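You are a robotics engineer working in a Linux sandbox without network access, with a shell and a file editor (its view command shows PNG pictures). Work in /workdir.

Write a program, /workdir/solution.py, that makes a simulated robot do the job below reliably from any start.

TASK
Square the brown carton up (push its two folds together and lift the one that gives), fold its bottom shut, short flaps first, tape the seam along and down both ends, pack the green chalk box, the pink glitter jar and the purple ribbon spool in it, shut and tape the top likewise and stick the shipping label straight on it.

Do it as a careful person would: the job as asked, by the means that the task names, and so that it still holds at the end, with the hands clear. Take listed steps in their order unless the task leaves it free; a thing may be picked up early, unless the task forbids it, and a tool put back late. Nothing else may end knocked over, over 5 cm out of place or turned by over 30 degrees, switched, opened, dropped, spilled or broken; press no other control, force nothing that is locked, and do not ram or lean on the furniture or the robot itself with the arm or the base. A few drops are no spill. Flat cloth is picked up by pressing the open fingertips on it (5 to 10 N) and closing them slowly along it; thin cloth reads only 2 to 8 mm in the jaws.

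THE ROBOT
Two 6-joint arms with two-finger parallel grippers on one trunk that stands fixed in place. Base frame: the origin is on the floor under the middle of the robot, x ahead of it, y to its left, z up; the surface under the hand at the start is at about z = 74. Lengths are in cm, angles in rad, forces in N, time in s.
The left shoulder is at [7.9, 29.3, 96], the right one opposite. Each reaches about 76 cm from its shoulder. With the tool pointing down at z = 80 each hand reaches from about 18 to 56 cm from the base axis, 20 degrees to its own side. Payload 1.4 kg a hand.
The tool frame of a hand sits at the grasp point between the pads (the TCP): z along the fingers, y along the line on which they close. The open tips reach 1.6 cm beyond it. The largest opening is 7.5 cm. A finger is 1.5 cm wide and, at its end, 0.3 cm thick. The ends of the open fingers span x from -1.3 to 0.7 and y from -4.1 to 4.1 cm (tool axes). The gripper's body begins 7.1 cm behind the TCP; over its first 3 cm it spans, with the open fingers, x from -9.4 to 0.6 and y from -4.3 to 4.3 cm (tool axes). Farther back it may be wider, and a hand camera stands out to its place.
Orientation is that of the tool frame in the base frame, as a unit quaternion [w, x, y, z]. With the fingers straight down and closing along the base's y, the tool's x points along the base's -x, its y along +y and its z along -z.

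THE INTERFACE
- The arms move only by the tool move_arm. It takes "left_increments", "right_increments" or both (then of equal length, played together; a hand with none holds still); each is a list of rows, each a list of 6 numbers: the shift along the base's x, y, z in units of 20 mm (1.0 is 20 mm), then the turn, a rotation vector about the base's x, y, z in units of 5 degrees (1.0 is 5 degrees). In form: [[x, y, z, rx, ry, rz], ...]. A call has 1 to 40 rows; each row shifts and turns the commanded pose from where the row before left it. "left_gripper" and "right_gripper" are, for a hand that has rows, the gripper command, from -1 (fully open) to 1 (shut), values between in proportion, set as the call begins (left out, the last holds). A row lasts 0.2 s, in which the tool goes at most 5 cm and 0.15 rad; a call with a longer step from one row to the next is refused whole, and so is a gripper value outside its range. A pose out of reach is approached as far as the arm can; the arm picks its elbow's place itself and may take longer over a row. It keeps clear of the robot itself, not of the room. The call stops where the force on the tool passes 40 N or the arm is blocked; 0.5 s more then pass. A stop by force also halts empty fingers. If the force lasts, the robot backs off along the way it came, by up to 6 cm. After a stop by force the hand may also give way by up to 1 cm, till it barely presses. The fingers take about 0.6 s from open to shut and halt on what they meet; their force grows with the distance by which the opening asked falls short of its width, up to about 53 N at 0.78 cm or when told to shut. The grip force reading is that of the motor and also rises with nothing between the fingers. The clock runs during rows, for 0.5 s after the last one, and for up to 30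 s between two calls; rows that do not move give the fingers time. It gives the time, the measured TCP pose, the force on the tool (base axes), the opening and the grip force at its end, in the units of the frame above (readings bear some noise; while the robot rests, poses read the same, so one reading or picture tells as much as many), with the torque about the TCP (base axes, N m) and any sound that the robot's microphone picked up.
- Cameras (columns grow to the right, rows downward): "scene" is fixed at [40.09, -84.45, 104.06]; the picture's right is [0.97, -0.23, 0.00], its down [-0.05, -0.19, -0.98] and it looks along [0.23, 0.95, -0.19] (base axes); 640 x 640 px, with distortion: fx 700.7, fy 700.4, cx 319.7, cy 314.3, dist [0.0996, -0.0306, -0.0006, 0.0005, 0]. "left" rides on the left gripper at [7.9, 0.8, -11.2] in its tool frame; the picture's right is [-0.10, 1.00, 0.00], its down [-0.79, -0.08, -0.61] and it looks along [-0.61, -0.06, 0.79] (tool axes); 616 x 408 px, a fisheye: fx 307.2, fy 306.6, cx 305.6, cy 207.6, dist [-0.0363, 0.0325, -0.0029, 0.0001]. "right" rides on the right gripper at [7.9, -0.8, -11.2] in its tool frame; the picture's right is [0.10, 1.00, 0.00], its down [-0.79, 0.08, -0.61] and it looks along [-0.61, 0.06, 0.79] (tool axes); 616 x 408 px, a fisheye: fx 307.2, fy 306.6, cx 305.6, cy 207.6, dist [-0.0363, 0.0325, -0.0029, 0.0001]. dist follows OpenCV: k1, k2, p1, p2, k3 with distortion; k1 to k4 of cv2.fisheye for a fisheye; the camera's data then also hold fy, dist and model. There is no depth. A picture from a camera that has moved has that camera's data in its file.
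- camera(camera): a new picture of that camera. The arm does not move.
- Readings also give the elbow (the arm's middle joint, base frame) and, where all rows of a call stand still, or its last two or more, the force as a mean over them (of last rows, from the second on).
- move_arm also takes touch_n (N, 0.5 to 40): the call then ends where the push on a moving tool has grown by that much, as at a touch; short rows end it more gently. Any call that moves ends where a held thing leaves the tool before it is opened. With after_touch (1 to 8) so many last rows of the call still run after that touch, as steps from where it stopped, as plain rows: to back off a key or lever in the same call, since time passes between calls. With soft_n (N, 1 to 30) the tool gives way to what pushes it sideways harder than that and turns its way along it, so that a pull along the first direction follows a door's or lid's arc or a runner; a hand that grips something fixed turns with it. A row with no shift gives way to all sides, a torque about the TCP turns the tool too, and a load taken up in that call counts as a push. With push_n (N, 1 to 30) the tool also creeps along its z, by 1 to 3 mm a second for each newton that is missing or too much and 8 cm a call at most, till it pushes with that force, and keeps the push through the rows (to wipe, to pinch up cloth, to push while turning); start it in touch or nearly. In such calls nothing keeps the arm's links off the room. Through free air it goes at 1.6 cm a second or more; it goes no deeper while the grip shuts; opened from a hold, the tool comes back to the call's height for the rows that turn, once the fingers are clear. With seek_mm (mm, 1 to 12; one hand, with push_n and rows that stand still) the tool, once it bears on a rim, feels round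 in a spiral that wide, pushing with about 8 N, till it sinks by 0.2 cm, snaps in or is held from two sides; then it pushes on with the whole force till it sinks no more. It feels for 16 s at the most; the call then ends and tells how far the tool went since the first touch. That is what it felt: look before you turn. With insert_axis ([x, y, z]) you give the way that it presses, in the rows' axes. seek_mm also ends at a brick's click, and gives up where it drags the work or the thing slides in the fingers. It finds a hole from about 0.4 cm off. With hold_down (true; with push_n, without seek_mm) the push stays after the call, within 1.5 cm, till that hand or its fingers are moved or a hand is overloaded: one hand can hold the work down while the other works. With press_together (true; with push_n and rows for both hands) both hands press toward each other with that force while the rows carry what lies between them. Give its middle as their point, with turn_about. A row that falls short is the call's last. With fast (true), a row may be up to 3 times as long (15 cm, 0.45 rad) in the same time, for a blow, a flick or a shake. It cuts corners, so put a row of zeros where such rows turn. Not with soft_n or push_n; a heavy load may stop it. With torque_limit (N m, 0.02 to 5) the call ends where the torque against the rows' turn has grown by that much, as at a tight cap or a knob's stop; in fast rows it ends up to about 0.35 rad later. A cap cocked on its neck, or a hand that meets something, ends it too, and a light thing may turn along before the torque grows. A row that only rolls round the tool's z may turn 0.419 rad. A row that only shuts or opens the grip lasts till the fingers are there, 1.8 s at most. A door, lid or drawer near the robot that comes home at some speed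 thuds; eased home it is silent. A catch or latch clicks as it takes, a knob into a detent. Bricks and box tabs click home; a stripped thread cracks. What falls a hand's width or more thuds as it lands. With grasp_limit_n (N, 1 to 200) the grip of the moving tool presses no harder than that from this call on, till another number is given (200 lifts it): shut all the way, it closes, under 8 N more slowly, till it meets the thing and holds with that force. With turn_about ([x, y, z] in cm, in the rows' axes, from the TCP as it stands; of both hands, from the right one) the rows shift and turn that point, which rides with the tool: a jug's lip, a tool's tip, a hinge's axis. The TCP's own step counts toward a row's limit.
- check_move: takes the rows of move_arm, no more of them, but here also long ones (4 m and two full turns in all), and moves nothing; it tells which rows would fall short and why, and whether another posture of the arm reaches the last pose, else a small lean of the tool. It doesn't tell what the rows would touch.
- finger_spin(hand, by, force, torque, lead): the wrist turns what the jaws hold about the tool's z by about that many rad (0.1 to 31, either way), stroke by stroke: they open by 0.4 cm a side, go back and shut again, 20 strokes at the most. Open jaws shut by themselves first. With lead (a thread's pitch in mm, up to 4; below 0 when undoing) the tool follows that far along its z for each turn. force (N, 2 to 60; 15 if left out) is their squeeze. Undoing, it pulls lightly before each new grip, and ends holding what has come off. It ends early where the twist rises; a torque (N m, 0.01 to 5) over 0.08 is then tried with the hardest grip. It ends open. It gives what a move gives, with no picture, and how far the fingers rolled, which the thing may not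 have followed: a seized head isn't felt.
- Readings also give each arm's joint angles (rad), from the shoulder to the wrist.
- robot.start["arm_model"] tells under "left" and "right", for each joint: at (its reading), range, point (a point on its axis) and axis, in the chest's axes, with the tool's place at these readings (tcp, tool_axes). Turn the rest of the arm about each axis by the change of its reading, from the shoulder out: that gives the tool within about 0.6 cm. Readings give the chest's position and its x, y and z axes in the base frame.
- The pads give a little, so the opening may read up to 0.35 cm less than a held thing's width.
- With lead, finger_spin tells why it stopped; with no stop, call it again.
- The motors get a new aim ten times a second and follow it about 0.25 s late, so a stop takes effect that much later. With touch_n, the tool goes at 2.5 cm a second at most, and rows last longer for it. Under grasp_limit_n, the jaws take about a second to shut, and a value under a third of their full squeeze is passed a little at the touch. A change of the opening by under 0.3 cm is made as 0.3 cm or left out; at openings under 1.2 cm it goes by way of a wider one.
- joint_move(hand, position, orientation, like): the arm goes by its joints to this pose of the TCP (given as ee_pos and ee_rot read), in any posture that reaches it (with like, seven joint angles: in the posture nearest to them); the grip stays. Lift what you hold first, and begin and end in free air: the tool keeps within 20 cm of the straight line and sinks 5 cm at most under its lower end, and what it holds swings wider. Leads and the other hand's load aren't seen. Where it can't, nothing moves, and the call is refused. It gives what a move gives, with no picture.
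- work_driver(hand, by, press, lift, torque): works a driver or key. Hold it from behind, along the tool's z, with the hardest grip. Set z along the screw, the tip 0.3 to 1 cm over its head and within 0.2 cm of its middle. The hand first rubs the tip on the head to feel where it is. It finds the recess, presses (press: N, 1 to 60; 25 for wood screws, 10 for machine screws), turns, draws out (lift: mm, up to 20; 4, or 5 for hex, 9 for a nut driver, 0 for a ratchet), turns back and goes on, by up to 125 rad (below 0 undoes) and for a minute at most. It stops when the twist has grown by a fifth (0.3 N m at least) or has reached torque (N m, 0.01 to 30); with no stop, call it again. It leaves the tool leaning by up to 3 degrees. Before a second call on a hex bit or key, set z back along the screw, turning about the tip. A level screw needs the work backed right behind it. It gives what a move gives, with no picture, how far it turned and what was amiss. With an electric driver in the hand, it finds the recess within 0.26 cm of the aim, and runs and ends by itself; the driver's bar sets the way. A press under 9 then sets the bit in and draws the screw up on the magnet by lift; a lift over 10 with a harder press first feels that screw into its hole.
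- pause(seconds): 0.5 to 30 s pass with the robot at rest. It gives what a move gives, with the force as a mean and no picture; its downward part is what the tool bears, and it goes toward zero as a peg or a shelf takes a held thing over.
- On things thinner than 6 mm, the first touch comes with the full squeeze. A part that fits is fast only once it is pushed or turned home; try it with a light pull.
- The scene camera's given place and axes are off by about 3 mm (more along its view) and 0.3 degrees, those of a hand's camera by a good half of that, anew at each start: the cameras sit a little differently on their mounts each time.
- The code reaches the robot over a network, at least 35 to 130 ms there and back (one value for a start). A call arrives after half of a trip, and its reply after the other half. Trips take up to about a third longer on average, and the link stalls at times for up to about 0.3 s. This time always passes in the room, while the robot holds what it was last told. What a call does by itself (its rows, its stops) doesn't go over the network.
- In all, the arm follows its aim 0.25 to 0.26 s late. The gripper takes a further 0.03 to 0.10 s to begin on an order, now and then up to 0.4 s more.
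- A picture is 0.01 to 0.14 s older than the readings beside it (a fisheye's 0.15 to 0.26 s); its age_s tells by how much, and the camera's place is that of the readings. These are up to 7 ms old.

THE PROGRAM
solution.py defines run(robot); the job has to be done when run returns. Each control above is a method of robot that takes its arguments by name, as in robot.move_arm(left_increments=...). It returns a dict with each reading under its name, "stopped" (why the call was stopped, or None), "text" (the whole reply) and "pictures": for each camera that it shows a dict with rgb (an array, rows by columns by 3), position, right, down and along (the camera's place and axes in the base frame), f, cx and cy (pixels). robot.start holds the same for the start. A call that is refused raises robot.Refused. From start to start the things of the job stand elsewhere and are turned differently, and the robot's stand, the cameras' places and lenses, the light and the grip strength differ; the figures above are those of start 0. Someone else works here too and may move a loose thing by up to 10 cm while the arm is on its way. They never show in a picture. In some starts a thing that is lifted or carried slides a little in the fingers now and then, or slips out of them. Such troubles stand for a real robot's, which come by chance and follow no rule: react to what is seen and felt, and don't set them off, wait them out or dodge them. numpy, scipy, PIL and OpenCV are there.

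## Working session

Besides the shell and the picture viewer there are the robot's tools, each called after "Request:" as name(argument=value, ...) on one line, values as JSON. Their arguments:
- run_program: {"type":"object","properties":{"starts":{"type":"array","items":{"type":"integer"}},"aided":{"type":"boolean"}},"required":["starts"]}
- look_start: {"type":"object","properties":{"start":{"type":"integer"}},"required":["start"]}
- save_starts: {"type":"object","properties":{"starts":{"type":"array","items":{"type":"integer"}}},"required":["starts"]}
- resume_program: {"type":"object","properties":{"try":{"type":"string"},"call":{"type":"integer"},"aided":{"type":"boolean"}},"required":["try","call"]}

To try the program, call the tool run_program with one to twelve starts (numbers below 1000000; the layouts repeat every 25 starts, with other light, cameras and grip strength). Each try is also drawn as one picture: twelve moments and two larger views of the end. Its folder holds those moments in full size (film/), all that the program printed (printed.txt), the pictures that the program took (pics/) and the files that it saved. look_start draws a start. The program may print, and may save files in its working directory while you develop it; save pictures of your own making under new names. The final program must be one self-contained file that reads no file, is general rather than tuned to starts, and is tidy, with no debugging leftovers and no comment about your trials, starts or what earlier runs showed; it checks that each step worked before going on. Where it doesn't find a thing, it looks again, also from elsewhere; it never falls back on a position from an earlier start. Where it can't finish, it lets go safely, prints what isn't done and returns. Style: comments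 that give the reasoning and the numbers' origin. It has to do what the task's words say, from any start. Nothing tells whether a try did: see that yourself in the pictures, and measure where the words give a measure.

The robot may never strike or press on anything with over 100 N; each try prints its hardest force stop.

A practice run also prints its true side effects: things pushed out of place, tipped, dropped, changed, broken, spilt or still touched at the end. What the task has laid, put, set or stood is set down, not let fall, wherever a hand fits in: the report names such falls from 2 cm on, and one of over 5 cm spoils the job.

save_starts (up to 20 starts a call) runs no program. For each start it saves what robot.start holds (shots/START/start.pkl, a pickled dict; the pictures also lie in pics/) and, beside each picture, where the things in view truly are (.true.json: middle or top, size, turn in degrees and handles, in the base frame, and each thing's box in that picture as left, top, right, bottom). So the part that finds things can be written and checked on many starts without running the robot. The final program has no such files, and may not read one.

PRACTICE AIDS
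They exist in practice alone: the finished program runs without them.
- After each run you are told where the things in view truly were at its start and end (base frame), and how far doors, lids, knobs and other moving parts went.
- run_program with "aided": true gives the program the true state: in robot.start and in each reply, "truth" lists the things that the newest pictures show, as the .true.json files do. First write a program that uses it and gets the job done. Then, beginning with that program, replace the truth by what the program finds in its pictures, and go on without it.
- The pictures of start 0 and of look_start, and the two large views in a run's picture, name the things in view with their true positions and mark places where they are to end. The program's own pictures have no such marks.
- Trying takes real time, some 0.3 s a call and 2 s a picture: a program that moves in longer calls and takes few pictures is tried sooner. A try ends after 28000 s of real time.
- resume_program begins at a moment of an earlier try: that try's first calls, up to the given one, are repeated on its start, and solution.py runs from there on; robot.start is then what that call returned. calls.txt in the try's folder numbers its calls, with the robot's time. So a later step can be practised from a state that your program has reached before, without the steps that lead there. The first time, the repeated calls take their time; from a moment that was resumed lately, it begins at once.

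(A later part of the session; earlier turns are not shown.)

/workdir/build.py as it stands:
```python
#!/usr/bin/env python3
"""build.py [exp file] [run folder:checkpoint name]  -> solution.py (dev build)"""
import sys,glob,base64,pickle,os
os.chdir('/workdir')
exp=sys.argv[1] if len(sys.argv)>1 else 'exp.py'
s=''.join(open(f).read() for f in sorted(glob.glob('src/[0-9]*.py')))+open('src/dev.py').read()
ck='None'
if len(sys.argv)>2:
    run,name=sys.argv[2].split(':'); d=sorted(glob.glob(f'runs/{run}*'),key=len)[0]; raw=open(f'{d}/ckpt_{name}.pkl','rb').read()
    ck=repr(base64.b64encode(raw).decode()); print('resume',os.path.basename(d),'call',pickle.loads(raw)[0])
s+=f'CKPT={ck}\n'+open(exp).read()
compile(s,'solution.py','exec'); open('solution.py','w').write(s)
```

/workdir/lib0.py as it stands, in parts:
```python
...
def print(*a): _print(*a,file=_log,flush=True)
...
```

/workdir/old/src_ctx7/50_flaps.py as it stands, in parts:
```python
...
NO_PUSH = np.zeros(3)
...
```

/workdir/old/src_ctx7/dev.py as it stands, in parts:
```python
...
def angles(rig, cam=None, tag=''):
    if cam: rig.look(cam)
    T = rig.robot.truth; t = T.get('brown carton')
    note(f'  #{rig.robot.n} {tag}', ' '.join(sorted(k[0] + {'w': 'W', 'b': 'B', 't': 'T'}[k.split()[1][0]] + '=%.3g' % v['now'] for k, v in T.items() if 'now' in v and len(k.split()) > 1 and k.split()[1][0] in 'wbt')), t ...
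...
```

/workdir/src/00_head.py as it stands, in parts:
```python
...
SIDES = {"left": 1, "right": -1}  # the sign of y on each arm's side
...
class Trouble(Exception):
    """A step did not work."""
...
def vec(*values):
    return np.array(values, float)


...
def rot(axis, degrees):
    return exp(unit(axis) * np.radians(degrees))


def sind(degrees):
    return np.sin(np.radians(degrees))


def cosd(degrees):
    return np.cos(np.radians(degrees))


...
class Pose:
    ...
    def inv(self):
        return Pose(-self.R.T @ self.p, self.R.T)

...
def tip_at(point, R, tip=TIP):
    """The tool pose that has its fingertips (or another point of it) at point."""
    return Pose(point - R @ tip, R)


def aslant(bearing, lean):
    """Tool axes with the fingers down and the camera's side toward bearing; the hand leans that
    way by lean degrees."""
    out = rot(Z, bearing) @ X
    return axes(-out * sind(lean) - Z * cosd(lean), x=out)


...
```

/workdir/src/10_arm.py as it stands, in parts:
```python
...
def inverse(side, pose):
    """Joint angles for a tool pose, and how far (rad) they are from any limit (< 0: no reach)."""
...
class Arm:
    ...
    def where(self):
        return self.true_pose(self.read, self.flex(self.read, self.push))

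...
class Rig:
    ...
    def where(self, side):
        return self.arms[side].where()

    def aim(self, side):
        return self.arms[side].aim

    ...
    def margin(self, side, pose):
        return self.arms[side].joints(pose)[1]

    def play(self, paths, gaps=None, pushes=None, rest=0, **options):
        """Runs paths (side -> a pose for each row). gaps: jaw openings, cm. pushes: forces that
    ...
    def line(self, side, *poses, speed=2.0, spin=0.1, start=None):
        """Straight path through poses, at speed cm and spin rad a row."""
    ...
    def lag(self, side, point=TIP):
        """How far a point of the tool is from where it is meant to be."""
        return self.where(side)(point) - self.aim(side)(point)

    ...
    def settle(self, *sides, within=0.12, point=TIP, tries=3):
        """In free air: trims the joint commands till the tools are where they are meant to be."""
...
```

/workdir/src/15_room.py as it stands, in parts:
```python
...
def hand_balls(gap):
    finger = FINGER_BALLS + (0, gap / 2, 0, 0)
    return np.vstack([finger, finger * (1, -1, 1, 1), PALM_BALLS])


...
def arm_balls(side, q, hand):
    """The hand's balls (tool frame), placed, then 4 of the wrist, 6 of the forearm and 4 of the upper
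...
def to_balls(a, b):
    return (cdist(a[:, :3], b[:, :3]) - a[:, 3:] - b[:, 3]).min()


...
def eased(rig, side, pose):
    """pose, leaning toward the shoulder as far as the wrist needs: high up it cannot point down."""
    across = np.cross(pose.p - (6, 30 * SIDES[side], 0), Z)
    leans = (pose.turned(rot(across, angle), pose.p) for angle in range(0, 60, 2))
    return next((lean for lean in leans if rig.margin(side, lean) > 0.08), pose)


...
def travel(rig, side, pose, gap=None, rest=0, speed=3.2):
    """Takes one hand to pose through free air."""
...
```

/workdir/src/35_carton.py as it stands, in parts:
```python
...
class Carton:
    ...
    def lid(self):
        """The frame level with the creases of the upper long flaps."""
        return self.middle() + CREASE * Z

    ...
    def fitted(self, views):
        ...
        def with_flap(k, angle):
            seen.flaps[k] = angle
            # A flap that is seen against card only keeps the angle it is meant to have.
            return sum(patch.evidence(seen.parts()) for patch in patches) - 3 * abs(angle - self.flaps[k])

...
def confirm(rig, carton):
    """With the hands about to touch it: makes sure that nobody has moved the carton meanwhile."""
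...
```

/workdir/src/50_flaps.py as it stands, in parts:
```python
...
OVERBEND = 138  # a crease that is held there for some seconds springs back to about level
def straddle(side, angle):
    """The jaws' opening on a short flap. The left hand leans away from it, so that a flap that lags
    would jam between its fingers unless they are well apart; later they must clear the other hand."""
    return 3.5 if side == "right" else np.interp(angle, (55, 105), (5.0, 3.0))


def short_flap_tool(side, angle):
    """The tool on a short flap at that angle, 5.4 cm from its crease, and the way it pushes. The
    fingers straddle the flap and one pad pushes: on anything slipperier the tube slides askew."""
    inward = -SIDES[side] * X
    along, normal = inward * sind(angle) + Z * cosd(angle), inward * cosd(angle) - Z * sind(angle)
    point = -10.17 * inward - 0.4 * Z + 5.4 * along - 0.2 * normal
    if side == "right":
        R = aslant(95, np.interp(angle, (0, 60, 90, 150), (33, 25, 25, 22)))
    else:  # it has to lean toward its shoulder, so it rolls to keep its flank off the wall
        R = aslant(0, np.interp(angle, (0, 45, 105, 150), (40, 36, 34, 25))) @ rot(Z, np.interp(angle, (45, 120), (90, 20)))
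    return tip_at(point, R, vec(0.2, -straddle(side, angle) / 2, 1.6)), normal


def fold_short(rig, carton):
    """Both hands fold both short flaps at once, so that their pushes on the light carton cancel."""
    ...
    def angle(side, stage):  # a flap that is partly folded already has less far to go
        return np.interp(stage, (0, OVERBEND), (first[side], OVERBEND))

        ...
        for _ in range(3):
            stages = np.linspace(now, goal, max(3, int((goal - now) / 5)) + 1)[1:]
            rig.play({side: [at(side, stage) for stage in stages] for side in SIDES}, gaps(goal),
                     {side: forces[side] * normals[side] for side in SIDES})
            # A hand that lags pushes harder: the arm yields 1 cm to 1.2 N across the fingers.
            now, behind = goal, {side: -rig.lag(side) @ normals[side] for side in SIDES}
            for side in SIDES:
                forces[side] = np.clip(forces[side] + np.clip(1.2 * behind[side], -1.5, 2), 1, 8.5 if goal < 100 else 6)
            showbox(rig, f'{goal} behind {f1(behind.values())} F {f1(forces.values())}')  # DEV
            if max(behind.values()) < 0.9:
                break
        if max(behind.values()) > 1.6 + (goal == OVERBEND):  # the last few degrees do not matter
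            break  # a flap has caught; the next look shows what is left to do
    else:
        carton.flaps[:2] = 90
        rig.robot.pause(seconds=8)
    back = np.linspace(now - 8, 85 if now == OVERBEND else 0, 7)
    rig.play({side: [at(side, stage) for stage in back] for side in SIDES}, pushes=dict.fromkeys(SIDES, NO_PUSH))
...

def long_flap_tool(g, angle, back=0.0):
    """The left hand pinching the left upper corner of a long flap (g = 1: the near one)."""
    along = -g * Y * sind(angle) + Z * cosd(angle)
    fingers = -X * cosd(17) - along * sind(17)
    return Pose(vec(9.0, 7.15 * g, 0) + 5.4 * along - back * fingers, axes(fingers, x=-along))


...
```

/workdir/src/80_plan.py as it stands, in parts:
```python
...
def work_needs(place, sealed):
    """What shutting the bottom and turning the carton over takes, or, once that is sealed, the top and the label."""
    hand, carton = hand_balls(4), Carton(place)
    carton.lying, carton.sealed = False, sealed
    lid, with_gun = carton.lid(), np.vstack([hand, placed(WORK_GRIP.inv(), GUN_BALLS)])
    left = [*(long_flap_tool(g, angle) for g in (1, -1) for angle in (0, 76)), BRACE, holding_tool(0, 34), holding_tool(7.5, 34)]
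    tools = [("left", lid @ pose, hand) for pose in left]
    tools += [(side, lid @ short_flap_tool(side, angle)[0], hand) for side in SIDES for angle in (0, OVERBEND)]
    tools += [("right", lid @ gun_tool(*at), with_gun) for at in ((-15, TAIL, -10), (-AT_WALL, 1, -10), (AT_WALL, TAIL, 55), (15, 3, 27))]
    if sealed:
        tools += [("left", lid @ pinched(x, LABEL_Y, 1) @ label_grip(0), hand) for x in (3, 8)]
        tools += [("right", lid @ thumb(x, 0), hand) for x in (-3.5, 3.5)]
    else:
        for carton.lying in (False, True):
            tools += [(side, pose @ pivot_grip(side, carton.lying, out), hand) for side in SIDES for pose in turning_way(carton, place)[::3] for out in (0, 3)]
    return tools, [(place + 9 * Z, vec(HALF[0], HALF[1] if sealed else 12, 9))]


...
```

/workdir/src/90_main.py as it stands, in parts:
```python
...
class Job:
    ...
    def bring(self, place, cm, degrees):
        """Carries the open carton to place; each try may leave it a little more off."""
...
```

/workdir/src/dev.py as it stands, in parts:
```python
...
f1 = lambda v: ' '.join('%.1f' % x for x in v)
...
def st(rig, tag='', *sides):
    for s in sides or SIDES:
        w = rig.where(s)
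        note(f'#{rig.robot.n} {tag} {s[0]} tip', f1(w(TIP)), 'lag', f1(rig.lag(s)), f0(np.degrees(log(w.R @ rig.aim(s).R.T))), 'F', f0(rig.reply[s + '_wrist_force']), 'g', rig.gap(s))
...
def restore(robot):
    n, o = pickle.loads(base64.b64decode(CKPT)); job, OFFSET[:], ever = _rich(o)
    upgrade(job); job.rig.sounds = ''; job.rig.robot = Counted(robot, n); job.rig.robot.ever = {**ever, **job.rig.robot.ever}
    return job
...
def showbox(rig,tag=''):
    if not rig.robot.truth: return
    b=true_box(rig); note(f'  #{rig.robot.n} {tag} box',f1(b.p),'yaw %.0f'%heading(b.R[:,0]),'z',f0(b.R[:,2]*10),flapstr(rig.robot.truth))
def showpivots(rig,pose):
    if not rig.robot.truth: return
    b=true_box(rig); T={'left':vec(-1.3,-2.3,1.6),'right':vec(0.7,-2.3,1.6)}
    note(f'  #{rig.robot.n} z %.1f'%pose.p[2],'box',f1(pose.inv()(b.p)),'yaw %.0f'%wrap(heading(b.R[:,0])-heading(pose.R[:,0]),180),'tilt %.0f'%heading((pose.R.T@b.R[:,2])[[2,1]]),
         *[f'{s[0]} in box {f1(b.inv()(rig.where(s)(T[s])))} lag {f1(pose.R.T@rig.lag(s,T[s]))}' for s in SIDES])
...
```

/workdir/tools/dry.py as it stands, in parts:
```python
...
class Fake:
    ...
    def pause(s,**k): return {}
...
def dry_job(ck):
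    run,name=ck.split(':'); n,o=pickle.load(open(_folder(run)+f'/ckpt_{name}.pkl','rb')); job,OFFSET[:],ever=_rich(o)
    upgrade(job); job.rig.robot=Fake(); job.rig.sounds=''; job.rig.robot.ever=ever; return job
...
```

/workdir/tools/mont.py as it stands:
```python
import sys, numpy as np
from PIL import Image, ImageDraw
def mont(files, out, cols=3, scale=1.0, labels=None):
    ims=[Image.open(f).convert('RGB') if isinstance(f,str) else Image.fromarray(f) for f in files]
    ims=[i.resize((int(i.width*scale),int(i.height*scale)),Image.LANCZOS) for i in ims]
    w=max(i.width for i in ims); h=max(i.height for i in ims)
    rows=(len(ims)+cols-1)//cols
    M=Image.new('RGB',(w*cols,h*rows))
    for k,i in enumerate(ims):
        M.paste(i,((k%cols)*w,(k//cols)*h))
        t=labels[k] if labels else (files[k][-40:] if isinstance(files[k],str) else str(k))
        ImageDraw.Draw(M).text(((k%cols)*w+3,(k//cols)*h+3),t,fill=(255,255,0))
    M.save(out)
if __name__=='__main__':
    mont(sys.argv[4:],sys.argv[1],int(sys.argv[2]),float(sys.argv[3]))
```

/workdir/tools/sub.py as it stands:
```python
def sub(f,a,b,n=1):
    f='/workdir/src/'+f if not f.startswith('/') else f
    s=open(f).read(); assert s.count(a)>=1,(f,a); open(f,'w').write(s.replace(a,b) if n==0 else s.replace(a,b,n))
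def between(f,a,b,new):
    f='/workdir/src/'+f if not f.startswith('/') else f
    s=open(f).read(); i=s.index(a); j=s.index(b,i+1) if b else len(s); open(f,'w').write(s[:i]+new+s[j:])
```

```bash
cd /workdir && grep -n "behind\|astride\|Could not\|TROUBLE\|left the tool" runs/104_start129/log.txt | sed -n 13,60p | cut -c1-260; sed -n 101,103p src/dev.py
```

```text
115:  #194 138 behind 0.9 -0.6 F 6.0 1.3 box 46.9 -14.6 86.2 yaw 137 z (0 0 -10) wall 89.3 B 147,141,-2,-4 T 0,0,1,-
213:TROUBLE row 2 (row 2: the arm would meet the robot's body; short by 1.8 cm and 0.0 rad) ['pack_item:take_item(rig, "left", name, PACKING_LEA', 'take_item:grip = close_in(rig, side, name, choose,', 'close_in:rig.go(side, tool(2.5))']
218:TROUBLE row 1 (row 1: the arm would meet the robot's body; short by 0.5 cm and 0.0 rad) ['pack_item:take_item(rig, "left", name, PACKING_LEA', 'take_item:grip = close_in(rig, side, name, choose,', 'close_in:rig.go(side, tool(0), speed=0.6, rest=2)']
248:#480 astride l tip 42.6 -8.6 91.1 lag 0.1 -0.1 0.2 (0 0 0) F (-1 2 2) g 6.12
249:#480 astride r tip 58.0 -23.0 89.3 lag 0.1 0.0 -0.3 (0 0 0) F (4 -1 1) g 5.95
250:  #482 9 behind -0.5 -0.2 F 2.4 2.8 box 50.1 -16.1 79.2 yaw 135 z (0 0 10) wall 89.4 B 90,90,90,90 T 9,10,1,1
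251:  #483 22 behind 0.2 0.7 F 2.7 3.6 box 50.1 -16.1 79.2 yaw 135 z (0 0 10) wall 89.4 B 90,90,90,90 T 12,12,1,1
252:  #484 35 behind 0.6 1.1 F 3.4 5.0 box 50.1 -16.1 79.2 yaw 135 z (0 0 10) wall 89.4 B 90,90,90,90 T 19,19,1,1
253:  #485 35 behind 0.3 0.6 F 3.8 5.7 box 50.1 -16.1 79.2 yaw 135 z (0 0 10) wall 89.4 B 90,90,90,90 T 20,26,1,1
254:  #486 45 behind 0.1 -0.3 F 3.9 5.3 box 50.2 -16.2 79.2 yaw 135 z (0 0 10) wall 89.4 B 90,90,90,90 T 18,51,1,1
256:  #487 58 behind 0.4 -0.4 F 4.3 4.8 box 50.3 -16.3 79.2 yaw 135 z (0 0 10) wall 89.4 B 90,90,90,90 T 21,65,1,1
257:  #488 75 behind 0.2 -0.8 F 4.5 3.9 box 52.0 -17.8 79.2 yaw 136 z (0 0 10) wall 89.4 B 90,90,90,90 T 4,86,1,1
258:  STOP 489 stopped in row 4 (left hand): the held thing left the tool; the commanded pose is now the measured one
259:TROUBLE stopped in row 4 (left hand): the held thing left the tool; the commanded pose is now the measured one ['fold_short:rig.play({side: [at(side, stage) for sta']
265:#528 astride l tip 42.6 -9.3 90.7 lag -0.2 0.1 -0.3 (0 1 1) F (0 0 2) g 6.0
266:#528 astride r tip 55.8 -21.5 89.1 lag 0.1 -0.1 0.5 (0 0 0) F (-1 0 1) g 5.95
267:  #530 9 behind -0.4 -0.7 F 2.6 2.1 box 50.6 -16.9 79.2 yaw 136 z (0 0 10) wall 89.4 B -,90,90,90 T 5,53,1,0
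268:  #531 22 behind 0.2 -0.5 F 2.7 1.5 box 50.7 -17.0 79.2 yaw 136 z (0 0 10) wall 89.4 B -,90,90,90 T 8,60,1,0
269:  #532 35 behind 0.0 0.3 F 2.7 1.8 box 51.3 -17.5 79.2 yaw 136 z (0 0 10) wall 89.4 B -,90,90,90 T 9,64,1,0
270:  #533 45 behind -0.0 0.4 F 2.7 2.3 box 51.6 -17.8 79.2 yaw 135 z (0 0 10) wall 89.4 B -,90,90,90 T 8,69,1,0
271:  #534 58 behind -0.4 0.5 F 2.2 2.9 box 52.2 -18.4 79.2 yaw 135 z (0 0 10) wall 89.4 B -,90,90,90 T 5,78,1,0
272:  #535 75 behind -0.5 -0.7 F 1.6 2.0 box 53.1 -19.1 79.2 yaw 136 z (0 0 10) wall 89.4 B -,90,90,90 T -1,43,1,0
273:  #536 105 behind 2.0 0.1 F 3.6 2.1 box 57.0 -17.5 79.6 yaw 159 z (0 0 10) wall 89.4 B 90,90,90,90 T -13,43,1,-7
274:  #537 105 behind 2.1 0.1 F 5.6 2.2 box 57.1 -17.4 79.7 yaw 159 z (0 0 10) wall 89.4 B 90,90,90,90 T -13,43,1,-7
275:  #538 105 behind 2.2 0.1 F 6.0 2.3 box 57.1 -17.4 79.7 yaw 159 z (0 0 10) wall 89.4 B 90,90,90,90 T -14,43,1,-7
281:#563 astride l tip 42.1 -9.6 91.0 lag -0.1 -0.0 0.0 (0 0 0) F (0 -1 1) g 6.0
282:#563 astride r tip 56.2 -22.1 88.8 lag 0.3 0.1 -0.2 (0 0 0) F (-4 0 0) g 5.95
283:  #565 9 behind -0.4 -1.3 F 2.5 1.5 box 50.4 -17.5 79.2 yaw 136 z (0 0 10) wall 89.4 B -,90,90,90 T 2,53,0,0
284:  #566 22 behind -0.2 -0.5 F 2.3 1.0 box 50.5 -17.6 79.2 yaw 135 z (0 0 10) wall 89.4 B -,90,90,90 T 8,54,0,0
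285:  #567 35 behind 0.0 0.3 F 2.4 1.3 box 51.0 -17.9 79.2 yaw 135 z (0 0 10) wall 89.4 B -,90,90,90 T 8,58,0,0
286:  #568 45 behind -0.0 0.4 F 2.3 1.8 box 51.4 -18.2 79.2 yaw 135 z (0 0 10) wall 89.4 B -,90,90,90 T 8,65,0,0
287:  #569 58 behind -0.2 0.2 F 2.0 2.1 box 51.8 -18.6 79.2 yaw 135 z (0 0 10) wall 89.4 B -,90,90,90 T 6,76,0,0
288:  #570 75 behind -0.4 -1.1 F 1.6 1.0 box 52.8 -19.5 79.2 yaw 136 z (0 0 10) wall 89.4 B 90,-,90,90 T 0,43,0,0
289:  #571 105 behind 2.1 0.0 F 3.6 1.0 box 56.7 -17.5 79.4 yaw 159 z (0 0 10) wall 89.4 B 90,90,90,90 T -14,42,0,-6
290:  #572 105 behind 2.2 -0.0 F 5.6 1.0 box 56.7 -17.5 79.4 yaw 160 z (0 0 10) wall 89.4 B 90,90,90,90 T -15,42,0,-6
291:  #573 105 behind 2.2 -0.0 F 6.0 1.0 box 56.7 -17.4 79.4 yaw 160 z (0 0 10) wall 89.4 B 90,90,90,90 T -15,42,0,-6
296:#597 astride l tip 42.1 -9.2 90.8 lag -0.1 0.1 -0.2 (0 1 1) F (0 1 2) g 6.02
297:#597 astride r tip 56.1 -21.9 89.4 lag 0.4 0.1 0.4 (0 0 0) F (3 0 2) g 5.95
298:  #599 9 behind -0.2 -1.3 F 2.7 1.5 box 50.0 -16.9 79.2 yaw 136 z (0 0 10) wall 89.4 B -,90,90,90 T 4,51,0,1
299:  #600 22 behind 0.0 -0.4 F 2.7 1.0 box 50.3 -17.1 79.2 yaw 136 z (0 0 10) wall 89.4 B -,90,90,90 T 8,53,0,1
300:  #601 35 behind 0.1 0.5 F 2.8 1.6 box 51.0 -17.6 79.2 yaw 136 z (0 0 10) wall 89.4 B -,90,90,90 T 8,57,0,1
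301:  #602 45 behind -0.1 0.4 F 2.7 2.1 box 51.2 -17.8 79.2 yaw 135 z (0 0 10) wall 89.4 B 90,90,-,90 T 7,65,0,1
302:  #603 58 behind -0.6 0.2 F 2.0 2.3 box 51.6 -18.2 79.2 yaw 136 z (0 0 10) wall 89.4 B 90,90,-,90 T 4,76,0,1
303:  #604 75 behind -0.5 -0.6 F 1.4 1.6 box 53.0 -19.1 79.2 yaw 138 z (0 0 10) wall 89.4 B 90,-,90,90 T -1,43,0,1
304:  #605 105 behind 1.9 0.1 F 3.4 1.8 box 56.2 -17.2 79.3 yaw 158 z (0 0 10) wall 89.3 B 90,90,90,90 T -14,43,0,-6
305:  #606 105 behind 2.1 0.1 F 5.4 1.9 box 56.2 -17.2 79.3 yaw 158 z (0 0 10) wall 89.3 B 90,90,90,90 T -14,43,0,-6
306:  #607 105 behind 2.1 0.0 F 6.0 1.9 box 56.2 -17.1 79.3 yaw 159 z (0 0 10) wall 89.3 B 90,90,90,90 T -15,43,0,-6
307:  STOP 608 stopped in row 4 (left hand): the held thing left the tool; the commanded pose is now the measured one
def showbox(rig,tag=''):
    if not rig.robot.truth: return
    b=true_box(rig); note(f'  #{rig.robot.n} {tag} box',f1(b.p),'yaw %.0f'%heading(b.R[:,0]),'z',f0(b.R[:,2]*10),flapstr(rig.robot.truth))
```

```bash
cd /workdir && cat > /tmp/e.py <<'EOF'
exec(open('/workdir/tools/sub.py').read())
sub('50_flaps.py',"""            showbox(rig, f'{goal} behind {f1(behind.values())} F {f1(forces.values())}')  # DEV
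""","""            showbox(rig, f'{goal} behind {f1(behind.values())} F {f1(forces.values())} ' + polar_note(rig, lid, {s: angle(s, goal) for s in SIDES}))  # DEV
""")
sub('dev.py',"def showpivots(","""def polar_note(rig,lid,angles):
    out=''
    for s,g in SIDES.items():
        p=lid.inv()(rig.where(s)(vec(0.2,-straddle(s,angles[s])/2,1.6))); u,h=10.17-g*p[0],p[2]+0.4
        out+=' %s(%.0f r%.1f y%.1f)'%(s[0],np.degrees(np.arctan2(u,h)),np.hypot(u,h),p[1])
    return out
def showpivots(""")
EOF
python3 /tmp/e.py; cat > exp.py <<'EOF'
def experiment(robot):
    job=restore(robot); fold_short(job.rig, job.carton)
EOF
./build.py exp.py 104_start129:8
```

```text
resume 104_start129 call 463
```

Request:
resume_program(try="104_start129", call=463, aided=true)

```text
start 129: the program ran to its end; ended at 953 s after 2 calls; force stops 0; side effects: green chalk box was let fall 2 cm into its place; pink glitter jar was let fall 2 cm into its place; picture: runs/106_start129/film.png
truly, at the start (base frame, cm): brown carton middle [44.4, -12.4, 74.2], turned -110.0 degrees; green chalk box middle [51.5, 4.0, 75.2], turned -89.0 degrees; brown carton inside top [40.2, -10.9, 81.3], turned -110.0 degrees; pink glitter jar middle [28.8, 22.2, 75.8], turned 65.0 degrees; purple ribbon spool middle [59.9, 6.8, 75.4], turned -165.0 degrees; shipping label middle [53.8, 17.5, 81.5], turned -90.0 degrees; brown carton back bottom flap middle [31.5, -22.7, 75.1], turned to 0.0 degrees (shut 90.0, open 0.0); brown carton back wall middle [39.6, -25.6, 75.1], turned to 178.0 degrees (shut 90.0, open 0.0); brown carton right bottom flap middle [30.9, -25.7, 74.4], turned to -0.0 degrees (shut 90.0, open 0.0); brown carton front bottom flap middle [36.2,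 -9.5, 74.2], turned to 0.0 degrees (shut 90.0, open 0.0); brown carton left bottom flap middle [37.6, -6.8, 74.8], turned to 0.0 degrees (shut 90.0, open 0.0); brown carton left wall middle [45.4, -9.6, 74.8], turned to 2.0 degrees (shut 90.0, open 0.0); brown carton back top flap middle [47.8, -28.5, 75.1], turned to 0.0 degrees (shut 90.0, open 0.0); brown carton front top flap middle [52.5, -15.3, 74.2], turned to 0.0 degrees (shut 90.0, open 0.0); brown carton left top flap middle [53.1, -12.4, 74.8], turned to 0.0 degrees (shut 90.0, open 0.0); blue tape gun middle [46.9, -50.1, 76.9], turned 10.0 degrees
truly, at the end (base frame, cm): brown carton middle [41.7, -9.4, 79.2], turned -131.0 degrees; green chalk box middle [33.4, -8.8, 75.9], turned 50.0 degrees; brown carton inside top [36.4, -4.7, 74.8], turned -131.0 degrees; pink glitter jar middle [38.1, -3.9, 76.4], turned 70.0 degrees; purple ribbon spool middle [40.0, 1.4, 76.2], turned -111.0 degrees; shipping label middle [53.8, 17.5, 81.5], turned -90.0 degrees; brown carton left top flap middle [43.0, 2.9, 87.5], turned to -0.0 degrees (shut 90.0, open 0.0); brown carton right top flap middle [29.6, -12.4, 87.5], turned to -0.0 degrees (shut 90.0, open 0.0); brown carton front top flap middle [41.7, -9.4, 87.9], turned to 0.6 degrees (shut 90.0, open 0.0); brown carton back top flap middle [30.8, 0.0, 87.9], turned to -0.6 degrees (shut 90.0, open 0.0); brown carton left wall middle [43.0, 2.9, 79.2], turned to 89.4 degrees (shut 90.0, open 0.0); brown carton right wall middle [29.6, -12.3, 79.2], turned to 89.4 degrees (shut 90.0, open 0.0); brown carton back wall middle [30.9, 0.0, 79.2], turned to 90.6 degrees (shut 90.0, open 0.0); brown carton left bottom flap middle [40.7, 0.2, 74.6], turned to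 89.8 degrees (shut 90.0, open 0.0); brown carton front bottom flap middle [39.1, -7.1, 74.2], turned to 90.2 degrees (shut 90.0, open 0.0); brown carton right bottom flap middle [31.9, -9.7, 74.6], turned to 89.8 degrees (shut 90.0, open 0.0)
truly, parts that move: brown carton back bottom flap turns from 90 (shut) to 0 (open) degrees: 0 at the start, -15.6 to 90.3 on the way, 90.1 at the end; brown carton back wall turns from 90 (shut) to 0 (open) degrees: 178 at the start, 45 to 178 on the way, 90.6 at the end; brown carton right bottom flap turns from 90 (shut) to 0 (open) degrees: -0 at the start, -0 to 140.7 on the way, 89.8 at the end; brown carton front bottom flap turns from 90 (shut) to 0 (open) degrees: 0 at the start, -1.5 to 90.3 on the way, 90.2 at the end; brown carton left bottom flap turns from 90 (shut) to 0 (open) degrees: 0 at the start, 0 to 146.9 on the way, 89.8 at the end; brown carton left wall turns from 90 (shut) to 0 (open) degrees: 2 at the start, 2 to 135 on the way, 89.4 at the end; brown carton back top flap turns from 90 (shut) to 0 (open) degrees: 0 at the start, -1 to 2.4 on the way, -0.6 at the end; brown carton front top flap turns from 90 (shut) to 0 (open) degrees: 0 at the start, 0 to 3.3 on the way, 0.6 at the end
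```

```bash
cd /workdir && cat > exp.py <<'EOF'
def experiment(robot):
    job=restore(robot); job.bring(job.works[job.carton.sealed],1.8,4); fold_short(job.rig, job.carton)
EOF
./build.py exp.py 104_start129:8; tail -3 runs/106_start129/log.txt | cut -c1-200
```

```text
resume 104_start129 call 463
  STOP 465 row 1 (row 1: joint 4, 6 at its end (1 is at the shoulder); short by 0.3 cm and 0.122 rad)
CRASH Halted('row 1 (row 1: joint 4, 6 at its end (1 is at the shoulder); short by 0.3 cm and 0.122 rad)')
TROUBLE row 1 (row 1: joint 4, 6 at its end (1 is at the shoulder); short by 0.3 cm and 0.122 rad) ['fold_short:travel(rig, side, eased(rig, side, at(si', 'travel:return rig.catch_up(side)', 'catch_up
```

Request:
resume_program(try="104_start129", call=463, aided=true)

```text
start 129: the program ran to its end; ended at 1004 s after 30 calls; force stops 0; side effects: none; picture: runs/107_start129/film.png
truly, at the start (base frame, cm): brown carton middle [44.4, -12.4, 74.2], turned -110.0 degrees; green chalk box middle [51.5, 4.0, 75.2], turned -89.0 degrees; brown carton inside top [40.2, -10.9, 81.3], turned -110.0 degrees; pink glitter jar middle [28.8, 22.2, 75.8], turned 65.0 degrees; purple ribbon spool middle [59.9, 6.8, 75.4], turned -165.0 degrees; shipping label middle [53.8, 17.5, 81.5], turned -90.0 degrees; brown carton back bottom flap middle [31.5, -22.7, 75.1], turned to 0.0 degrees (shut 90.0, open 0.0); brown carton back wall middle [39.6, -25.6, 75.1], turned to 178.0 degrees (shut 90.0, open 0.0); brown carton right bottom flap middle [30.9, -25.7, 74.4], turned to -0.0 degrees (shut 90.0, open 0.0); brown carton front bottom flap middle [36.2, -9.5, 74.2], turned to 0.0 degrees (shut 90.0, open 0.0); brown carton left bottom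 flap middle [37.6, -6.8, 74.8], turned to 0.0 degrees (shut 90.0, open 0.0); brown carton left wall middle [45.4, -9.6, 74.8], turned to 2.0 degrees (shut 90.0, open 0.0); brown carton back top flap middle [47.8, -28.5, 75.1], turned to 0.0 degrees (shut 90.0, open 0.0); brown carton front top flap middle [52.5, -15.3, 74.2], turned to 0.0 degrees (shut 90.0, open 0.0); brown carton left top flap middle [53.1, -12.4, 74.8], turned to 0.0 degrees (shut 90.0, open 0.0); blue tape gun middle [46.9, -50.1, 76.9], turned 10.0 degrees
truly, at the end (base frame, cm): brown carton middle [55.3, -12.4, 79.2], turned -45.0 degrees; green chalk box middle [54.1, -20.6, 75.9], turned 136.0 degrees; pink glitter jar middle [49.6, -15.6, 76.4], turned 156.0 degrees; shipping label middle [53.8, 17.5, 81.5], turned -90.0 degrees; brown carton back top flap middle [45.1, -22.7, 87.9], turned to -1.4 degrees (shut 90.0, open 0.0); brown carton left top flap middle [45.6, -12.8, 84.0], turned to 88.7 degrees (shut 90.0, open 0.0); brown carton right top flap middle [54.9, -22.3, 84.3], turned to 84.6 degrees (shut 90.0, open 0.0); brown carton front top flap middle [55.3, -12.5, 87.9], turned to 0.6 degrees (shut 90.0, open 0.0); brown carton left wall middle [43.1, -10.3, 79.2], turned to 89.4 degrees (shut 90.0, open 0.0); brown carton back wall middle [45.2, -22.6, 79.2], turned to 90.6 degrees (shut 90.0, open 0.0); brown carton right wall middle [57.4, -24.8, 79.2], turned to 89.4 degrees (shut 90.0, open 0.0); brown carton left bottom flap middle [45.6, -12.8, 74.5], turned to 89.7 degrees (shut 90.0, open 0.0); brown carton right bottom flap middle [54.9, -22.2, 74.5], turned to 89.7 degrees (shut 90.0, open 0.0); brown carton front bottom flap middle [52.8, -14.9, 74.2], turned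 to 90.1 degrees (shut 90.0, open 0.0); leaflet middle [79.4, -17.0, 87.3], turned -90.0 degrees; label feeder middle [57.1, 17.5, 77.7], turned -90.0 degrees
truly, parts that move: brown carton back bottom flap turns from 90 (shut) to 0 (open) degrees: 0 at the start, 0 to 90.1 on the way, 90 at the end; brown carton back wall turns from 90 (shut) to 0 (open) degrees: 178 at the start, 90.6 to 178 on the way, 90.6 at the end; brown carton right bottom flap turns from 90 (shut) to 0 (open) degrees: -0 at the start, -0 to 89.8 on the way, 89.7 at the end; brown carton front bottom flap turns from 90 (shut) to 0 (open) degrees: 0 at the start, 0 to 90.2 on the way, 90.1 at the end; brown carton left bottom flap turns from 90 (shut) to 0 (open) degrees: 0 at the start, 0 to 89.8 on the way, 89.7 at the end; brown carton left wall turns from 90 (shut) to 0 (open) degrees: 2 at the start, 2 to 89.4 on the way, 89.4 at the end; brown carton back top flap turns from 90 (shut) to 0 (open) degrees: 0 at the start, -1.8 to 0.8 on the way, -1.4 at the end; brown carton front top flap turns from 90 (shut) to 0 (open) degrees: 0 at the start, 0 to 0.6 on the way, 0.6 at the end
```

```bash
cd /workdir && grep "behind\|astride\|TROUB" runs/107_start129/log.txt | sed 's/z (.*wall//' | cut -c1-200
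```

```text
#480 astride l tip 42.7 -8.9 91.1 lag 0.1 -0.1 0.1 (0 0 0) F (0 1 2) g 6.12
#480 astride r tip 58.0 -23.3 89.1 lag 0.1 0.1 -0.4 (0 0 0) F (5 -1 0) g 5.95
  #482 9 behind -0.5 -0.2 F 2.5 2.8  l(12 r5.6 y-0.0) r(9 r4.8 y0.0) box 50.1 -16.3 79.2 yaw 135  89.4 B 90,90,90,90 T 10,9,1,1
  #483 22 behind 0.3 0.6 F 2.8 3.5  l(16 r4.7 y-0.0) r(12 r4.8 y0.1) box 50.1 -16.3 79.2 yaw 135  89.4 B 90,90,90,90 T 13,11,1,1
  #484 35 behind 0.5 1.2 F 3.4 5.0  l(23 r4.0 y-0.1) r(17 r4.8 y0.0) box 50.1 -16.3 79.2 yaw 135  89.4 B 90,90,90,90 T 18,16,1,1
  #485 35 behind 0.4 0.8 F 3.9 6.0  l(23 r4.0 y-0.2) r(23 r4.8 y0.2) box 50.0 -16.3 79.2 yaw 135  89.4 B 90,90,90,90 T 19,22,1,1
  #486 45 behind 0.4 -0.2 F 4.4 5.7  l(33 r3.7 y-0.1) r(45 r4.9 y0.1) box 50.0 -16.3 79.2 yaw 135  89.4 B 90,90,90,90 T 28,46,1,1
  #487 58 behind -0.2 -0.8 F 4.1 4.8  l(55 r3.8 y-0.2) r(65 r4.9 y0.1) box 50.0 -16.3 79.2 yaw 135  89.4 B 90,90,90,90 T 52,68,1,1
  #488 75 behind 0.3 -0.8 F 4.4 3.8  l(67 r4.1 y-0.1) r(82 r4.8 y0.1) box 50.2 -16.6 79.2 yaw 135  89.4 B 90,90,90,90 T 63,85,1,0
  #489 105 behind -0.0 -0.4 F 4.4 3.3  l(103 r5.2 y-0.2) r(107 r4.9 y0.1) box 50.5 -16.7 79.2 yaw 135  89.4 B 90,90,90,90 T 116,108,1,0
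  #490 138 behind 0.7 -0.5 F 5.2 2.7  l(128 r5.1 y-0.2) r(141 r5.1 y0.1) box 50.5 -16.7 79.2 yaw 135  89.4 B 90,90,90,90 T 147,140,1,0
```

```bash
cd /workdir && cat > /tmp/a.py <<'EOF'
exec(open('/workdir/tools/dry.py').read())
def tool(side,angle,P):
    inward = -SIDES[side] * X
    along, normal = inward * sind(angle) + Z * cosd(angle), inward * cosd(angle) - Z * sind(angle)
    point = -10.17 * inward - 0.4 * Z + 5.4 * along - 0.2 * normal
    if side == "right":
        R = rot(Y,-np.interp(angle,*P['out']))@aslant(95, np.interp(angle, (0, 60, 90, 150), (33, 25, 25, 22)))
    else:
        R = aslant(0, np.interp(angle, *P['lean'])) @ rot(Z, np.interp(angle, *P['roll']))
    return tip_at(point, R, vec(0.2, -straddle(side, angle) / 2, 1.6))
job=dry_job('104_start146:4'); rig=job.rig
base=dict(out=((0,1),(0,0)),lean=((0, 45, 105, 150), (40, 36, 34, 25)),roll=((45, 120), (90, 20)))
V={'base':base,'out8':{**base,'out':((45,80,120,138),(0,8,8,3))},'out12':{**base,'out':((45,80,120,138),(0,12,12,5))},
 'out8lean':{**base,'out':((45,80,120,138),(0,8,8,3)),'lean':((0,45,85,115,150),(40,36,38,38,25))},
 'lean':{**base,'lean':((0,45,85,115,150),(40,36,40,40,27))},
 'out8c':{**base,'out':((45,80),(0,8))}}
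A=(0,22,45,58,75,85,95,105,115,125,138)
for n,P in V.items():
  print(n)
  for sealed in (0,1):
    c=Carton(job.works[sealed]); c.lying=False; c.sealed=bool(sealed); lid=c.lid()
    D=[];M=[]
    for a in A:
        T={s:lid@tool(s,a,P) for s in SIDES}
        B={s:arm_balls(s,inverse(s,T[s])[0],hand_balls(straddle(s,a))) for s in SIDES}
        D.append(to_balls(B['left'],B['right'])); M.append([rig.margin(s,T[s]) for s in SIDES])
    print('  d',f1(D)); print('   ml',np.round(np.array(M)[:,0],2),'\n   mr',np.round(np.array(M)[:,1],2))
EOF
python3 /tmp/a.py
```

```text
base
  d 11.0 7.0 3.3 1.5 0.3 -0.3 -0.7 -0.9 -1.1 -0.6 0.2
   ml [0.7 0.7 0.7 0.9 0.9 0.9 0.9 0.9 0.9 0.9 0.8] 
   mr [0.6 0.6 0.6 0.6 0.6 0.7 0.7 0.7 0.7 0.7 0.7]
  d 11.0 7.0 3.3 1.5 0.3 -0.3 -0.7 -0.9 -1.1 -0.6 0.2
   ml [0.6 0.6 0.6 0.8 0.9 0.8 0.8 0.9 0.8 0.2 0.2] 
   mr [0.6 0.6 0.7 0.7 0.7 0.8 0.8 0.8 0.8 0.8 0.8]
out8
  d 11.0 7.0 3.3 1.9 1.2 0.7 0.5 0.1 -0.0 0.4 0.7
   ml [0.7 0.7 0.7 0.9 0.9 0.9 0.9 0.9 0.9 0.9 0.8] 
   mr [0.6 0.6 0.6 0.5 0.5 0.5 0.6 0.6 0.6 0.6 0.7]
  d 11.0 7.0 3.3 1.9 1.2 0.7 0.5 0.1 -0.0 0.4 0.7
   ml [0.6 0.6 0.6 0.8 0.9 0.8 0.8 0.9 0.8 0.2 0.2] 
   mr [0.6 0.6 0.7 0.6 0.6 0.6 0.6 0.6 0.6 0.7 0.7]
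out12
  d 11.0 7.0 3.3 2.1 1.7 1.1 1.0 0.7 0.7 0.9 1.0
   ml [0.7 0.7 0.7 0.9 0.9 0.9 0.9 0.9 0.9 0.9 0.8] 
   mr [0.6 0.6 0.6 0.5 0.5 0.5 0.5 0.5 0.5 0.6 0.7]
  d 11.0 7.0 3.3 2.1 1.7 1.1 1.0 0.7 0.7 0.9 1.0
   ml [0.6 0.6 0.6 0.8 0.9 0.8 0.8 0.9 0.8 0.2 0.2] 
   mr [0.6 0.6 0.7 0.6 0.5 0.5 0.5 0.5 0.5 0.6 0.7]
out8lean
  d 11.0 7.0 3.3 2.0 1.5 1.3 1.1 0.9 1.2 1.2 1.1
   ml [0.7 0.7 0.7 0.9 1.  1.  1.  1.  1.  1.  0.9] 
   mr [0.6 0.6 0.6 0.5 0.5 0.5 0.6 0.6 0.6 0.6 0.7]
  d 11.0 7.0 3.3 2.0 1.5 1.3 1.1 0.9 1.2 1.2 1.1
   ml [0.6 0.6 0.6 0.8 1.  1.  1.  1.  1.  1.  0.8] 
   mr [0.6 0.6 0.7 0.6 0.6 0.6 0.6 0.6 0.6 0.7 0.7]
lean
  d 11.0 7.0 3.3 1.7 0.7 0.5 0.3 0.2 0.5 0.7 1.1
   ml [0.7 0.7 0.7 0.9 1.  1.  1.  1.  1.  1.  1. ] 
   mr [0.6 0.6 0.6 0.6 0.6 0.7 0.7 0.7 0.7 0.7 0.7]
  d 11.0 7.0 3.3 1.7 0.7 0.5 0.3 0.2 0.5 0.7 1.1
   ml [0.6 0.6 0.6 0.8 1.  1.  1.  1.  1.  1.  0.9] 
   mr [0.6 0.6 0.7 0.7 0.7 0.8 0.8 0.8 0.8 0.8 0.8]
out8c
  d 11.0 7.0 3.3 1.9 1.2 0.7 0.5 0.1 -0.0 0.6 1.5
   ml [0.7 0.7 0.7 0.9 0.9 0.9 0.9 0.9 0.9 0.9 0.8] 
   mr [0.6 0.6 0.6 0.5 0.5 0.5 0.6 0.6 0.6 0.6 0.6]
  d 11.0 7.0 3.3 1.9 1.2 0.7 0.5 0.1 -0.0 0.6 1.5
   ml [0.6 0.6 0.6 0.8 0.9 0.8 0.8 0.9 0.8 0.2 0.2] 
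   mr [0.6 0.6 0.7 0.6 0.6 0.6 0.6 0.6 0.6 0.6 0.6]
```

```bash
cd /workdir && cat > /tmp/e.py <<'EOF'
exec(open('/workdir/tools/sub.py').read())
between('50_flaps.py','def short_flap_tool','def long_flap_tool','''def short_flap_axes(side, angle):
    """The ways along a short flap at that angle, away from its crease, and across it, as it folds."""
    inward = -SIDES[side] * X
    return inward * sind(angle) + Z * cosd(angle), inward * cosd(angle) - Z * sind(angle)


def short_flap_tool(side, angle):
    """The tool on a short flap at that angle, 5.4 cm from its crease. The fingers straddle the flap and
    one pad pushes: on anything slipperier the tube slides askew. The hands lean apart as they draw near."""
    along, across = short_flap_axes(side, angle)
    point = vec(10.17 * SIDES[side], 0, -0.4) + 5.4 * along - 0.2 * across
    if side == "right":
        R = rot(Y, np.interp(angle, (45, 80), (0, -8))) @ aslant(95, np.interp(angle, (0, 60, 90, 150), (33, 25, 25, 22)))
    else:  # it has to lean toward its shoulder, so it rolls to keep its flank off the wall
        R = aslant(0, np.interp(angle, (0, 45, 85, 115, 138), (40, 36, 38, 38, 28))) @ rot(Z, np.interp(angle, (45, 120), (90, 20)))
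    return tip_at(point, R, vec(0.2, -straddle(side, angle) / 2, 1.6))


def fold_short(rig, carton):
    """Both hands fold both short flaps at once, so that their pushes on the light carton cancel."""
    lid, first = carton.lid(), dict(zip(SIDES, np.clip(carton.flaps[:2] - 8, 0, 80)))

    def angle(side, stage):  # a flap that is partly folded already has less far to go
        return np.interp(stage, (0, OVERBEND), (first[side], OVERBEND))

    def at(side, stage, out=0.0):
        return lid @ (short_flap_tool(side, angle(side, stage)) + SIDES[side] * out * X)

    def gaps(stage):
        return {side: straddle(side, angle(side, stage)) for side in SIDES}

    def push(side, stage):
        """A new crease is a spring up to 25 degrees and then yields to some 5 N; a worked one to half of that."""
        usual = np.interp(stage, (9, 17, 26, 45, 75, 105), (2.6, 4.2, 5.2, 5.2, 4.2, 3.6)) * (1 if first[side] < 15 else 0.5)
        along, across = short_flap_axes(side, angle(side, stage))
        return lid.R @ (extra[side][0] * along + np.clip(usual + extra[side][1], 1, 8.5 if stage < 100 else 6) * across)

    # The fingers come down wide open, some 3 cm to either side of the flaps' edges, from above the long flaps.
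    for side in SIDES:
        travel(rig, side, eased(rig, side, at(side, 0, 2) + (9.4 - 5.4 * cosd(first[side])) * Z), gap=6.0)
    rig.settle(*SIDES, within=0.3)
    confirm(rig, carton)
    rig.play({side: rig.line(side, at(side, 0, 2), speed=0.8) for side in SIDES})
    st(rig, 'astride')  # DEV
    if max(rig.lag(side)[2] for side in SIDES) > 1.0:
        raise Trouble("a finger has landed on a flap")
    rig.play({side: rig.line(side, at(side, 0), speed=0.4) for side in SIDES}, gaps(0))
    now, extra = 0, {side: np.zeros(2) for side in SIDES}
    for goal in (9, 17, 26, 35, 45, 58, 75, 105, OVERBEND):
        for _ in range(3):
            stages = np.linspace(now, goal, max(3, int((goal - now) / 5)) + 1)[1:]
            rig.play({side: [at(side, stage) for stage in stages] for side in SIDES}, gaps(goal), {side: push(side, goal) for side in SIDES})
            # A hand that lags pushes harder: the arm yields 1 cm to 1.2 N across the fingers. One that
            # slides toward the crease, and so loses its lever, also pushes away from that.
            now, behind = goal, {side: -np.array(short_flap_axes(side, angle(side, goal))) @ lid.R.T @ rig.lag(side) for side in SIDES}
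            for side in SIDES:
                extra[side] = np.clip(extra[side] + np.clip(1.2 * behind[side] - (0.6, 0), -1.5, 2), (0, -4), (2, 4))
            showbox(rig, f'{goal} behind {[f1(b) for b in behind.values()]} X {[f1(b) for b in extra.values()]} ' + polar_note(rig, lid, {s: angle(s, goal) for s in SIDES}))  # DEV
            worst = max(lag[1] for lag in behind.values())
            if worst < (0.6 if goal < 50 else 0.9):
                break
        if worst > 1.6 + (goal == OVERBEND):  # the last few degrees do not matter
            break  # a flap has caught; the next look shows what is left to do
    else:
        carton.flaps[:2] = 90
        rig.robot.pause(seconds=8)
    back = np.linspace(now - 8, 85 if now == OVERBEND else 0, 7)
    rig.play({side: [at(side, stage) for stage in back] for side in SIDES}, pushes=dict.fromkeys(SIDES, NO_PUSH))
    rig.play({side: rig.line(side, eased(rig, side, rig.aim(side) + (3 * Z - 5 * rig.aim(side).R[:, 2]))) for side in SIDES})


''')
sub('80_plan.py','short_flap_tool(side, angle)[0]','short_flap_tool(side, angle)')
sub('35_carton.py','- 3 * abs(angle - self.flaps[k])','- 6 * abs(angle - self.flaps[k])')
EOF
python3 /tmp/e.py; grep -n "short_flap_tool" src/*.py | cut -c1-120; ./build.py exp.py 104_start129:8
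```

```text
src/50_flaps.py:21:def short_flap_tool(side, angle):
src/50_flaps.py:41:        return lid @ (short_flap_tool(side, angle(side, stage)) + SIDES[side] * out * X)
src/80_plan.py:51:    tools += [(side, lid @ short_flap_tool(side, angle), hand) for side in SIDES for angle in (0, OVER
resume 104_start129 call 463
```

Request:
resume_program(try="104_start129", call=463, aided=true)

```text
start 129: the program ran to its end; ended at 1005 s after 30 calls; force stops 0; side effects: none; picture: runs/108_start129/film.png
truly, at the start (base frame, cm): brown carton middle [44.4, -12.4, 74.2], turned -110.0 degrees; green chalk box middle [51.5, 4.0, 75.2], turned -89.0 degrees; brown carton inside top [40.2, -10.9, 81.3], turned -110.0 degrees; pink glitter jar middle [28.8, 22.2, 75.8], turned 65.0 degrees; purple ribbon spool middle [59.9, 6.8, 75.4], turned -165.0 degrees; shipping label middle [53.8, 17.5, 81.5], turned -90.0 degrees; brown carton back bottom flap middle [31.5, -22.7, 75.1], turned to 0.0 degrees (shut 90.0, open 0.0); brown carton back wall middle [39.6, -25.6, 75.1], turned to 178.0 degrees (shut 90.0, open 0.0); brown carton right bottom flap middle [30.9, -25.7, 74.4], turned to -0.0 degrees (shut 90.0, open 0.0); brown carton front bottom flap middle [36.2, -9.5, 74.2], turned to 0.0 degrees (shut 90.0, open 0.0); brown carton left bottom flap middle [37.6, -6.8, 74.8], turned to 0.0 degrees (shut 90.0, open 0.0); brown carton left wall middle [45.4, -9.6, 74.8], turned to 2.0 degrees (shut 90.0, open 0.0); brown carton back top flap middle [47.8, -28.5, 75.1], turned to 0.0 degrees (shut 90.0, open 0.0); brown carton front top flap middle [52.5, -15.3, 74.2], turned to 0.0 degrees (shut 90.0, open 0.0); brown carton left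 top flap middle [53.1, -12.4, 74.8], turned to 0.0 degrees (shut 90.0, open 0.0); blue tape gun middle [46.9, -50.1, 76.9], turned 10.0 degrees
truly, at the end (base frame, cm): brown carton middle [55.1, -12.1, 79.2], turned -45.0 degrees; green chalk box middle [54.1, -20.3, 75.9], turned 137.0 degrees; shipping label middle [53.8, 17.5, 81.5], turned -90.0 degrees; brown carton back top flap middle [45.0, -22.5, 87.9], turned to -1.5 degrees (shut 90.0, open 0.0); brown carton left top flap middle [45.4, -12.6, 84.0], turned to 88.0 degrees (shut 90.0, open 0.0); brown carton right top flap middle [54.8, -21.9, 84.2], turned to 86.1 degrees (shut 90.0, open 0.0); brown carton front top flap middle [55.1, -12.1, 87.9], turned to 0.6 degrees (shut 90.0, open 0.0); brown carton left wall middle [42.8, -10.1, 79.2], turned to 89.4 degrees (shut 90.0, open 0.0); brown carton back wall middle [45.1, -22.4, 79.2], turned to 90.6 degrees (shut 90.0, open 0.0); brown carton right wall middle [57.3, -24.4, 79.2], turned to 89.4 degrees (shut 90.0, open 0.0); brown carton left bottom flap middle [45.4, -12.6, 74.5], turned to 89.7 degrees (shut 90.0, open 0.0); brown carton right bottom flap middle [54.8, -21.9, 74.5], turned to 89.7 degrees (shut 90.0, open 0.0); brown carton front bottom flap middle [52.6, -14.6, 74.2], turned to 90.1 degrees (shut 90.0, open 0.0); leaflet middle [79.4, -17.0, 87.3], turned -90.0 degrees; label feeder middle [57.1, 17.5, 77.7], turned -90.0 degrees
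truly, parts that move: brown carton back bottom flap turns from 90 (shut) to 0 (open) degrees: 0 at the start, 0 to 90.1 on the way, 90 at the end; brown carton back wall turns from 90 (shut) to 0 (open) degrees: 178 at the start, 90.6 to 178 on the way, 90.6 at the end; brown carton right bottom flap turns from 90 (shut) to 0 (open) degrees: -0 at the start, -0 to 89.8 on the way, 89.7 at the end; brown carton front bottom flap turns from 90 (shut) to 0 (open) degrees: 0 at the start, 0 to 90.2 on the way, 90.1 at the end; brown carton left bottom flap turns from 90 (shut) to 0 (open) degrees: 0 at the start, 0 to 89.8 on the way, 89.7 at the end; brown carton left wall turns from 90 (shut) to 0 (open) degrees: 2 at the start, 2 to 89.4 on the way, 89.4 at the end; brown carton back top flap turns from 90 (shut) to 0 (open) degrees: 0 at the start, -1.6 to 1 on the way, -1.5 at the end; brown carton front top flap turns from 90 (shut) to 0 (open) degrees: 0 at the start, 0 to 0.6 on the way, 0.6 at the end
```

```bash
cd /workdir && grep "behind\|astride\|TROUB\|CRASH" runs/108_start129/log.txt | sed 's/z (.*wall//' | tr -d "'" | cut -c1-200
```

```text
#480 astride l tip 42.7 -8.7 91.1 lag 0.2 -0.0 0.1 (0 0 0) F (0 0 2) g 6.12
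#480 astride r tip 57.8 -23.2 89.2 lag 0.1 0.1 -0.3 (0 0 0) F (-4 0 0) g 5.95
  #482 9 behind [-0.3 -0.5, 0.5 -0.1] X [0.0 -0.6, 0.0 -0.2]  l(12 r5.7 y0.0) r(8 r4.9 y-0.1) box 50.1 -16.2 79.2 yaw 135  89.4 B 90,90,90,90 T 10,10,1,1
  #483 17 behind [-0.4 -0.1, 0.6 0.1] X [0.0 -0.7, 0.1 -0.0]  l(16 r5.8 y0.1) r(13 r4.8 y-0.1) box 50.1 -16.2 79.2 yaw 135  89.4 B 90,90,90,90 T 13,14,1,1
  #484 26 behind [0.8 0.2, 0.5 0.0] X [0.4 -0.6, 0.1 0.0]  l(21 r4.7 y-0.0) r(23 r4.9 y0.1) box 50.0 -16.2 79.2 yaw 135  89.4 B 90,90,90,90 T 17,24,1,1
  #485 35 behind [0.9 0.1, 0.5 -0.1] X [0.8 -0.4, 0.1 -0.1]  l(30 r4.6 y-0.0) r(33 r4.9 y0.0) box 50.0 -16.2 79.2 yaw 135  89.4 B 90,90,90,90 T 26,35,1,1
  #486 45 behind [0.7 -0.1, 0.5 0.0] X [1.1 -0.5, 0.1 -0.1]  l(42 r4.7 y0.0) r(43 r4.9 y0.1) box 50.0 -16.2 79.2 yaw 135  89.4 B 90,90,90,90 T 39,44,1,1
  #487 58 behind [0.6 -0.1, 0.5 -0.0] X [1.2 -0.7, 0.1 -0.1]  l(56 r4.8 y-0.1) r(56 r4.9 y0.1) box 50.0 -16.2 79.2 yaw 135  89.4 B 90,90,90,90 T 54,57,1,1
  #488 75 behind [0.1 0.3, 0.5 0.2] X [0.8 -0.3, 0.0 0.1]  l(69 r5.3 y-0.2) r(70 r5.0 y-0.1) box 50.2 -16.4 79.2 yaw 135  89.4 B 90,90,90,90 T 68,72,1,0
  #489 105 behind [-0.2 0.6, 0.6 -0.6] X [0.0 0.4, 0.1 -0.6]  l(97 r5.7 y-0.5) r(109 r4.8 y-0.0) box 50.3 -16.4 79.2 yaw 135  89.4 B 90,90,90,90 T 106,112,1,0
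  #490 138 behind [0.1 0.4, 0.4 -0.5] X [0.0 0.8, 0.1 -1.2]  l(132 r5.3 y-0.5) r(141 r4.9 y-0.1) box 50.3 -16.4 79.2 yaw 135  89.4 B 90,90,90,90 T 146,143,1,0
```

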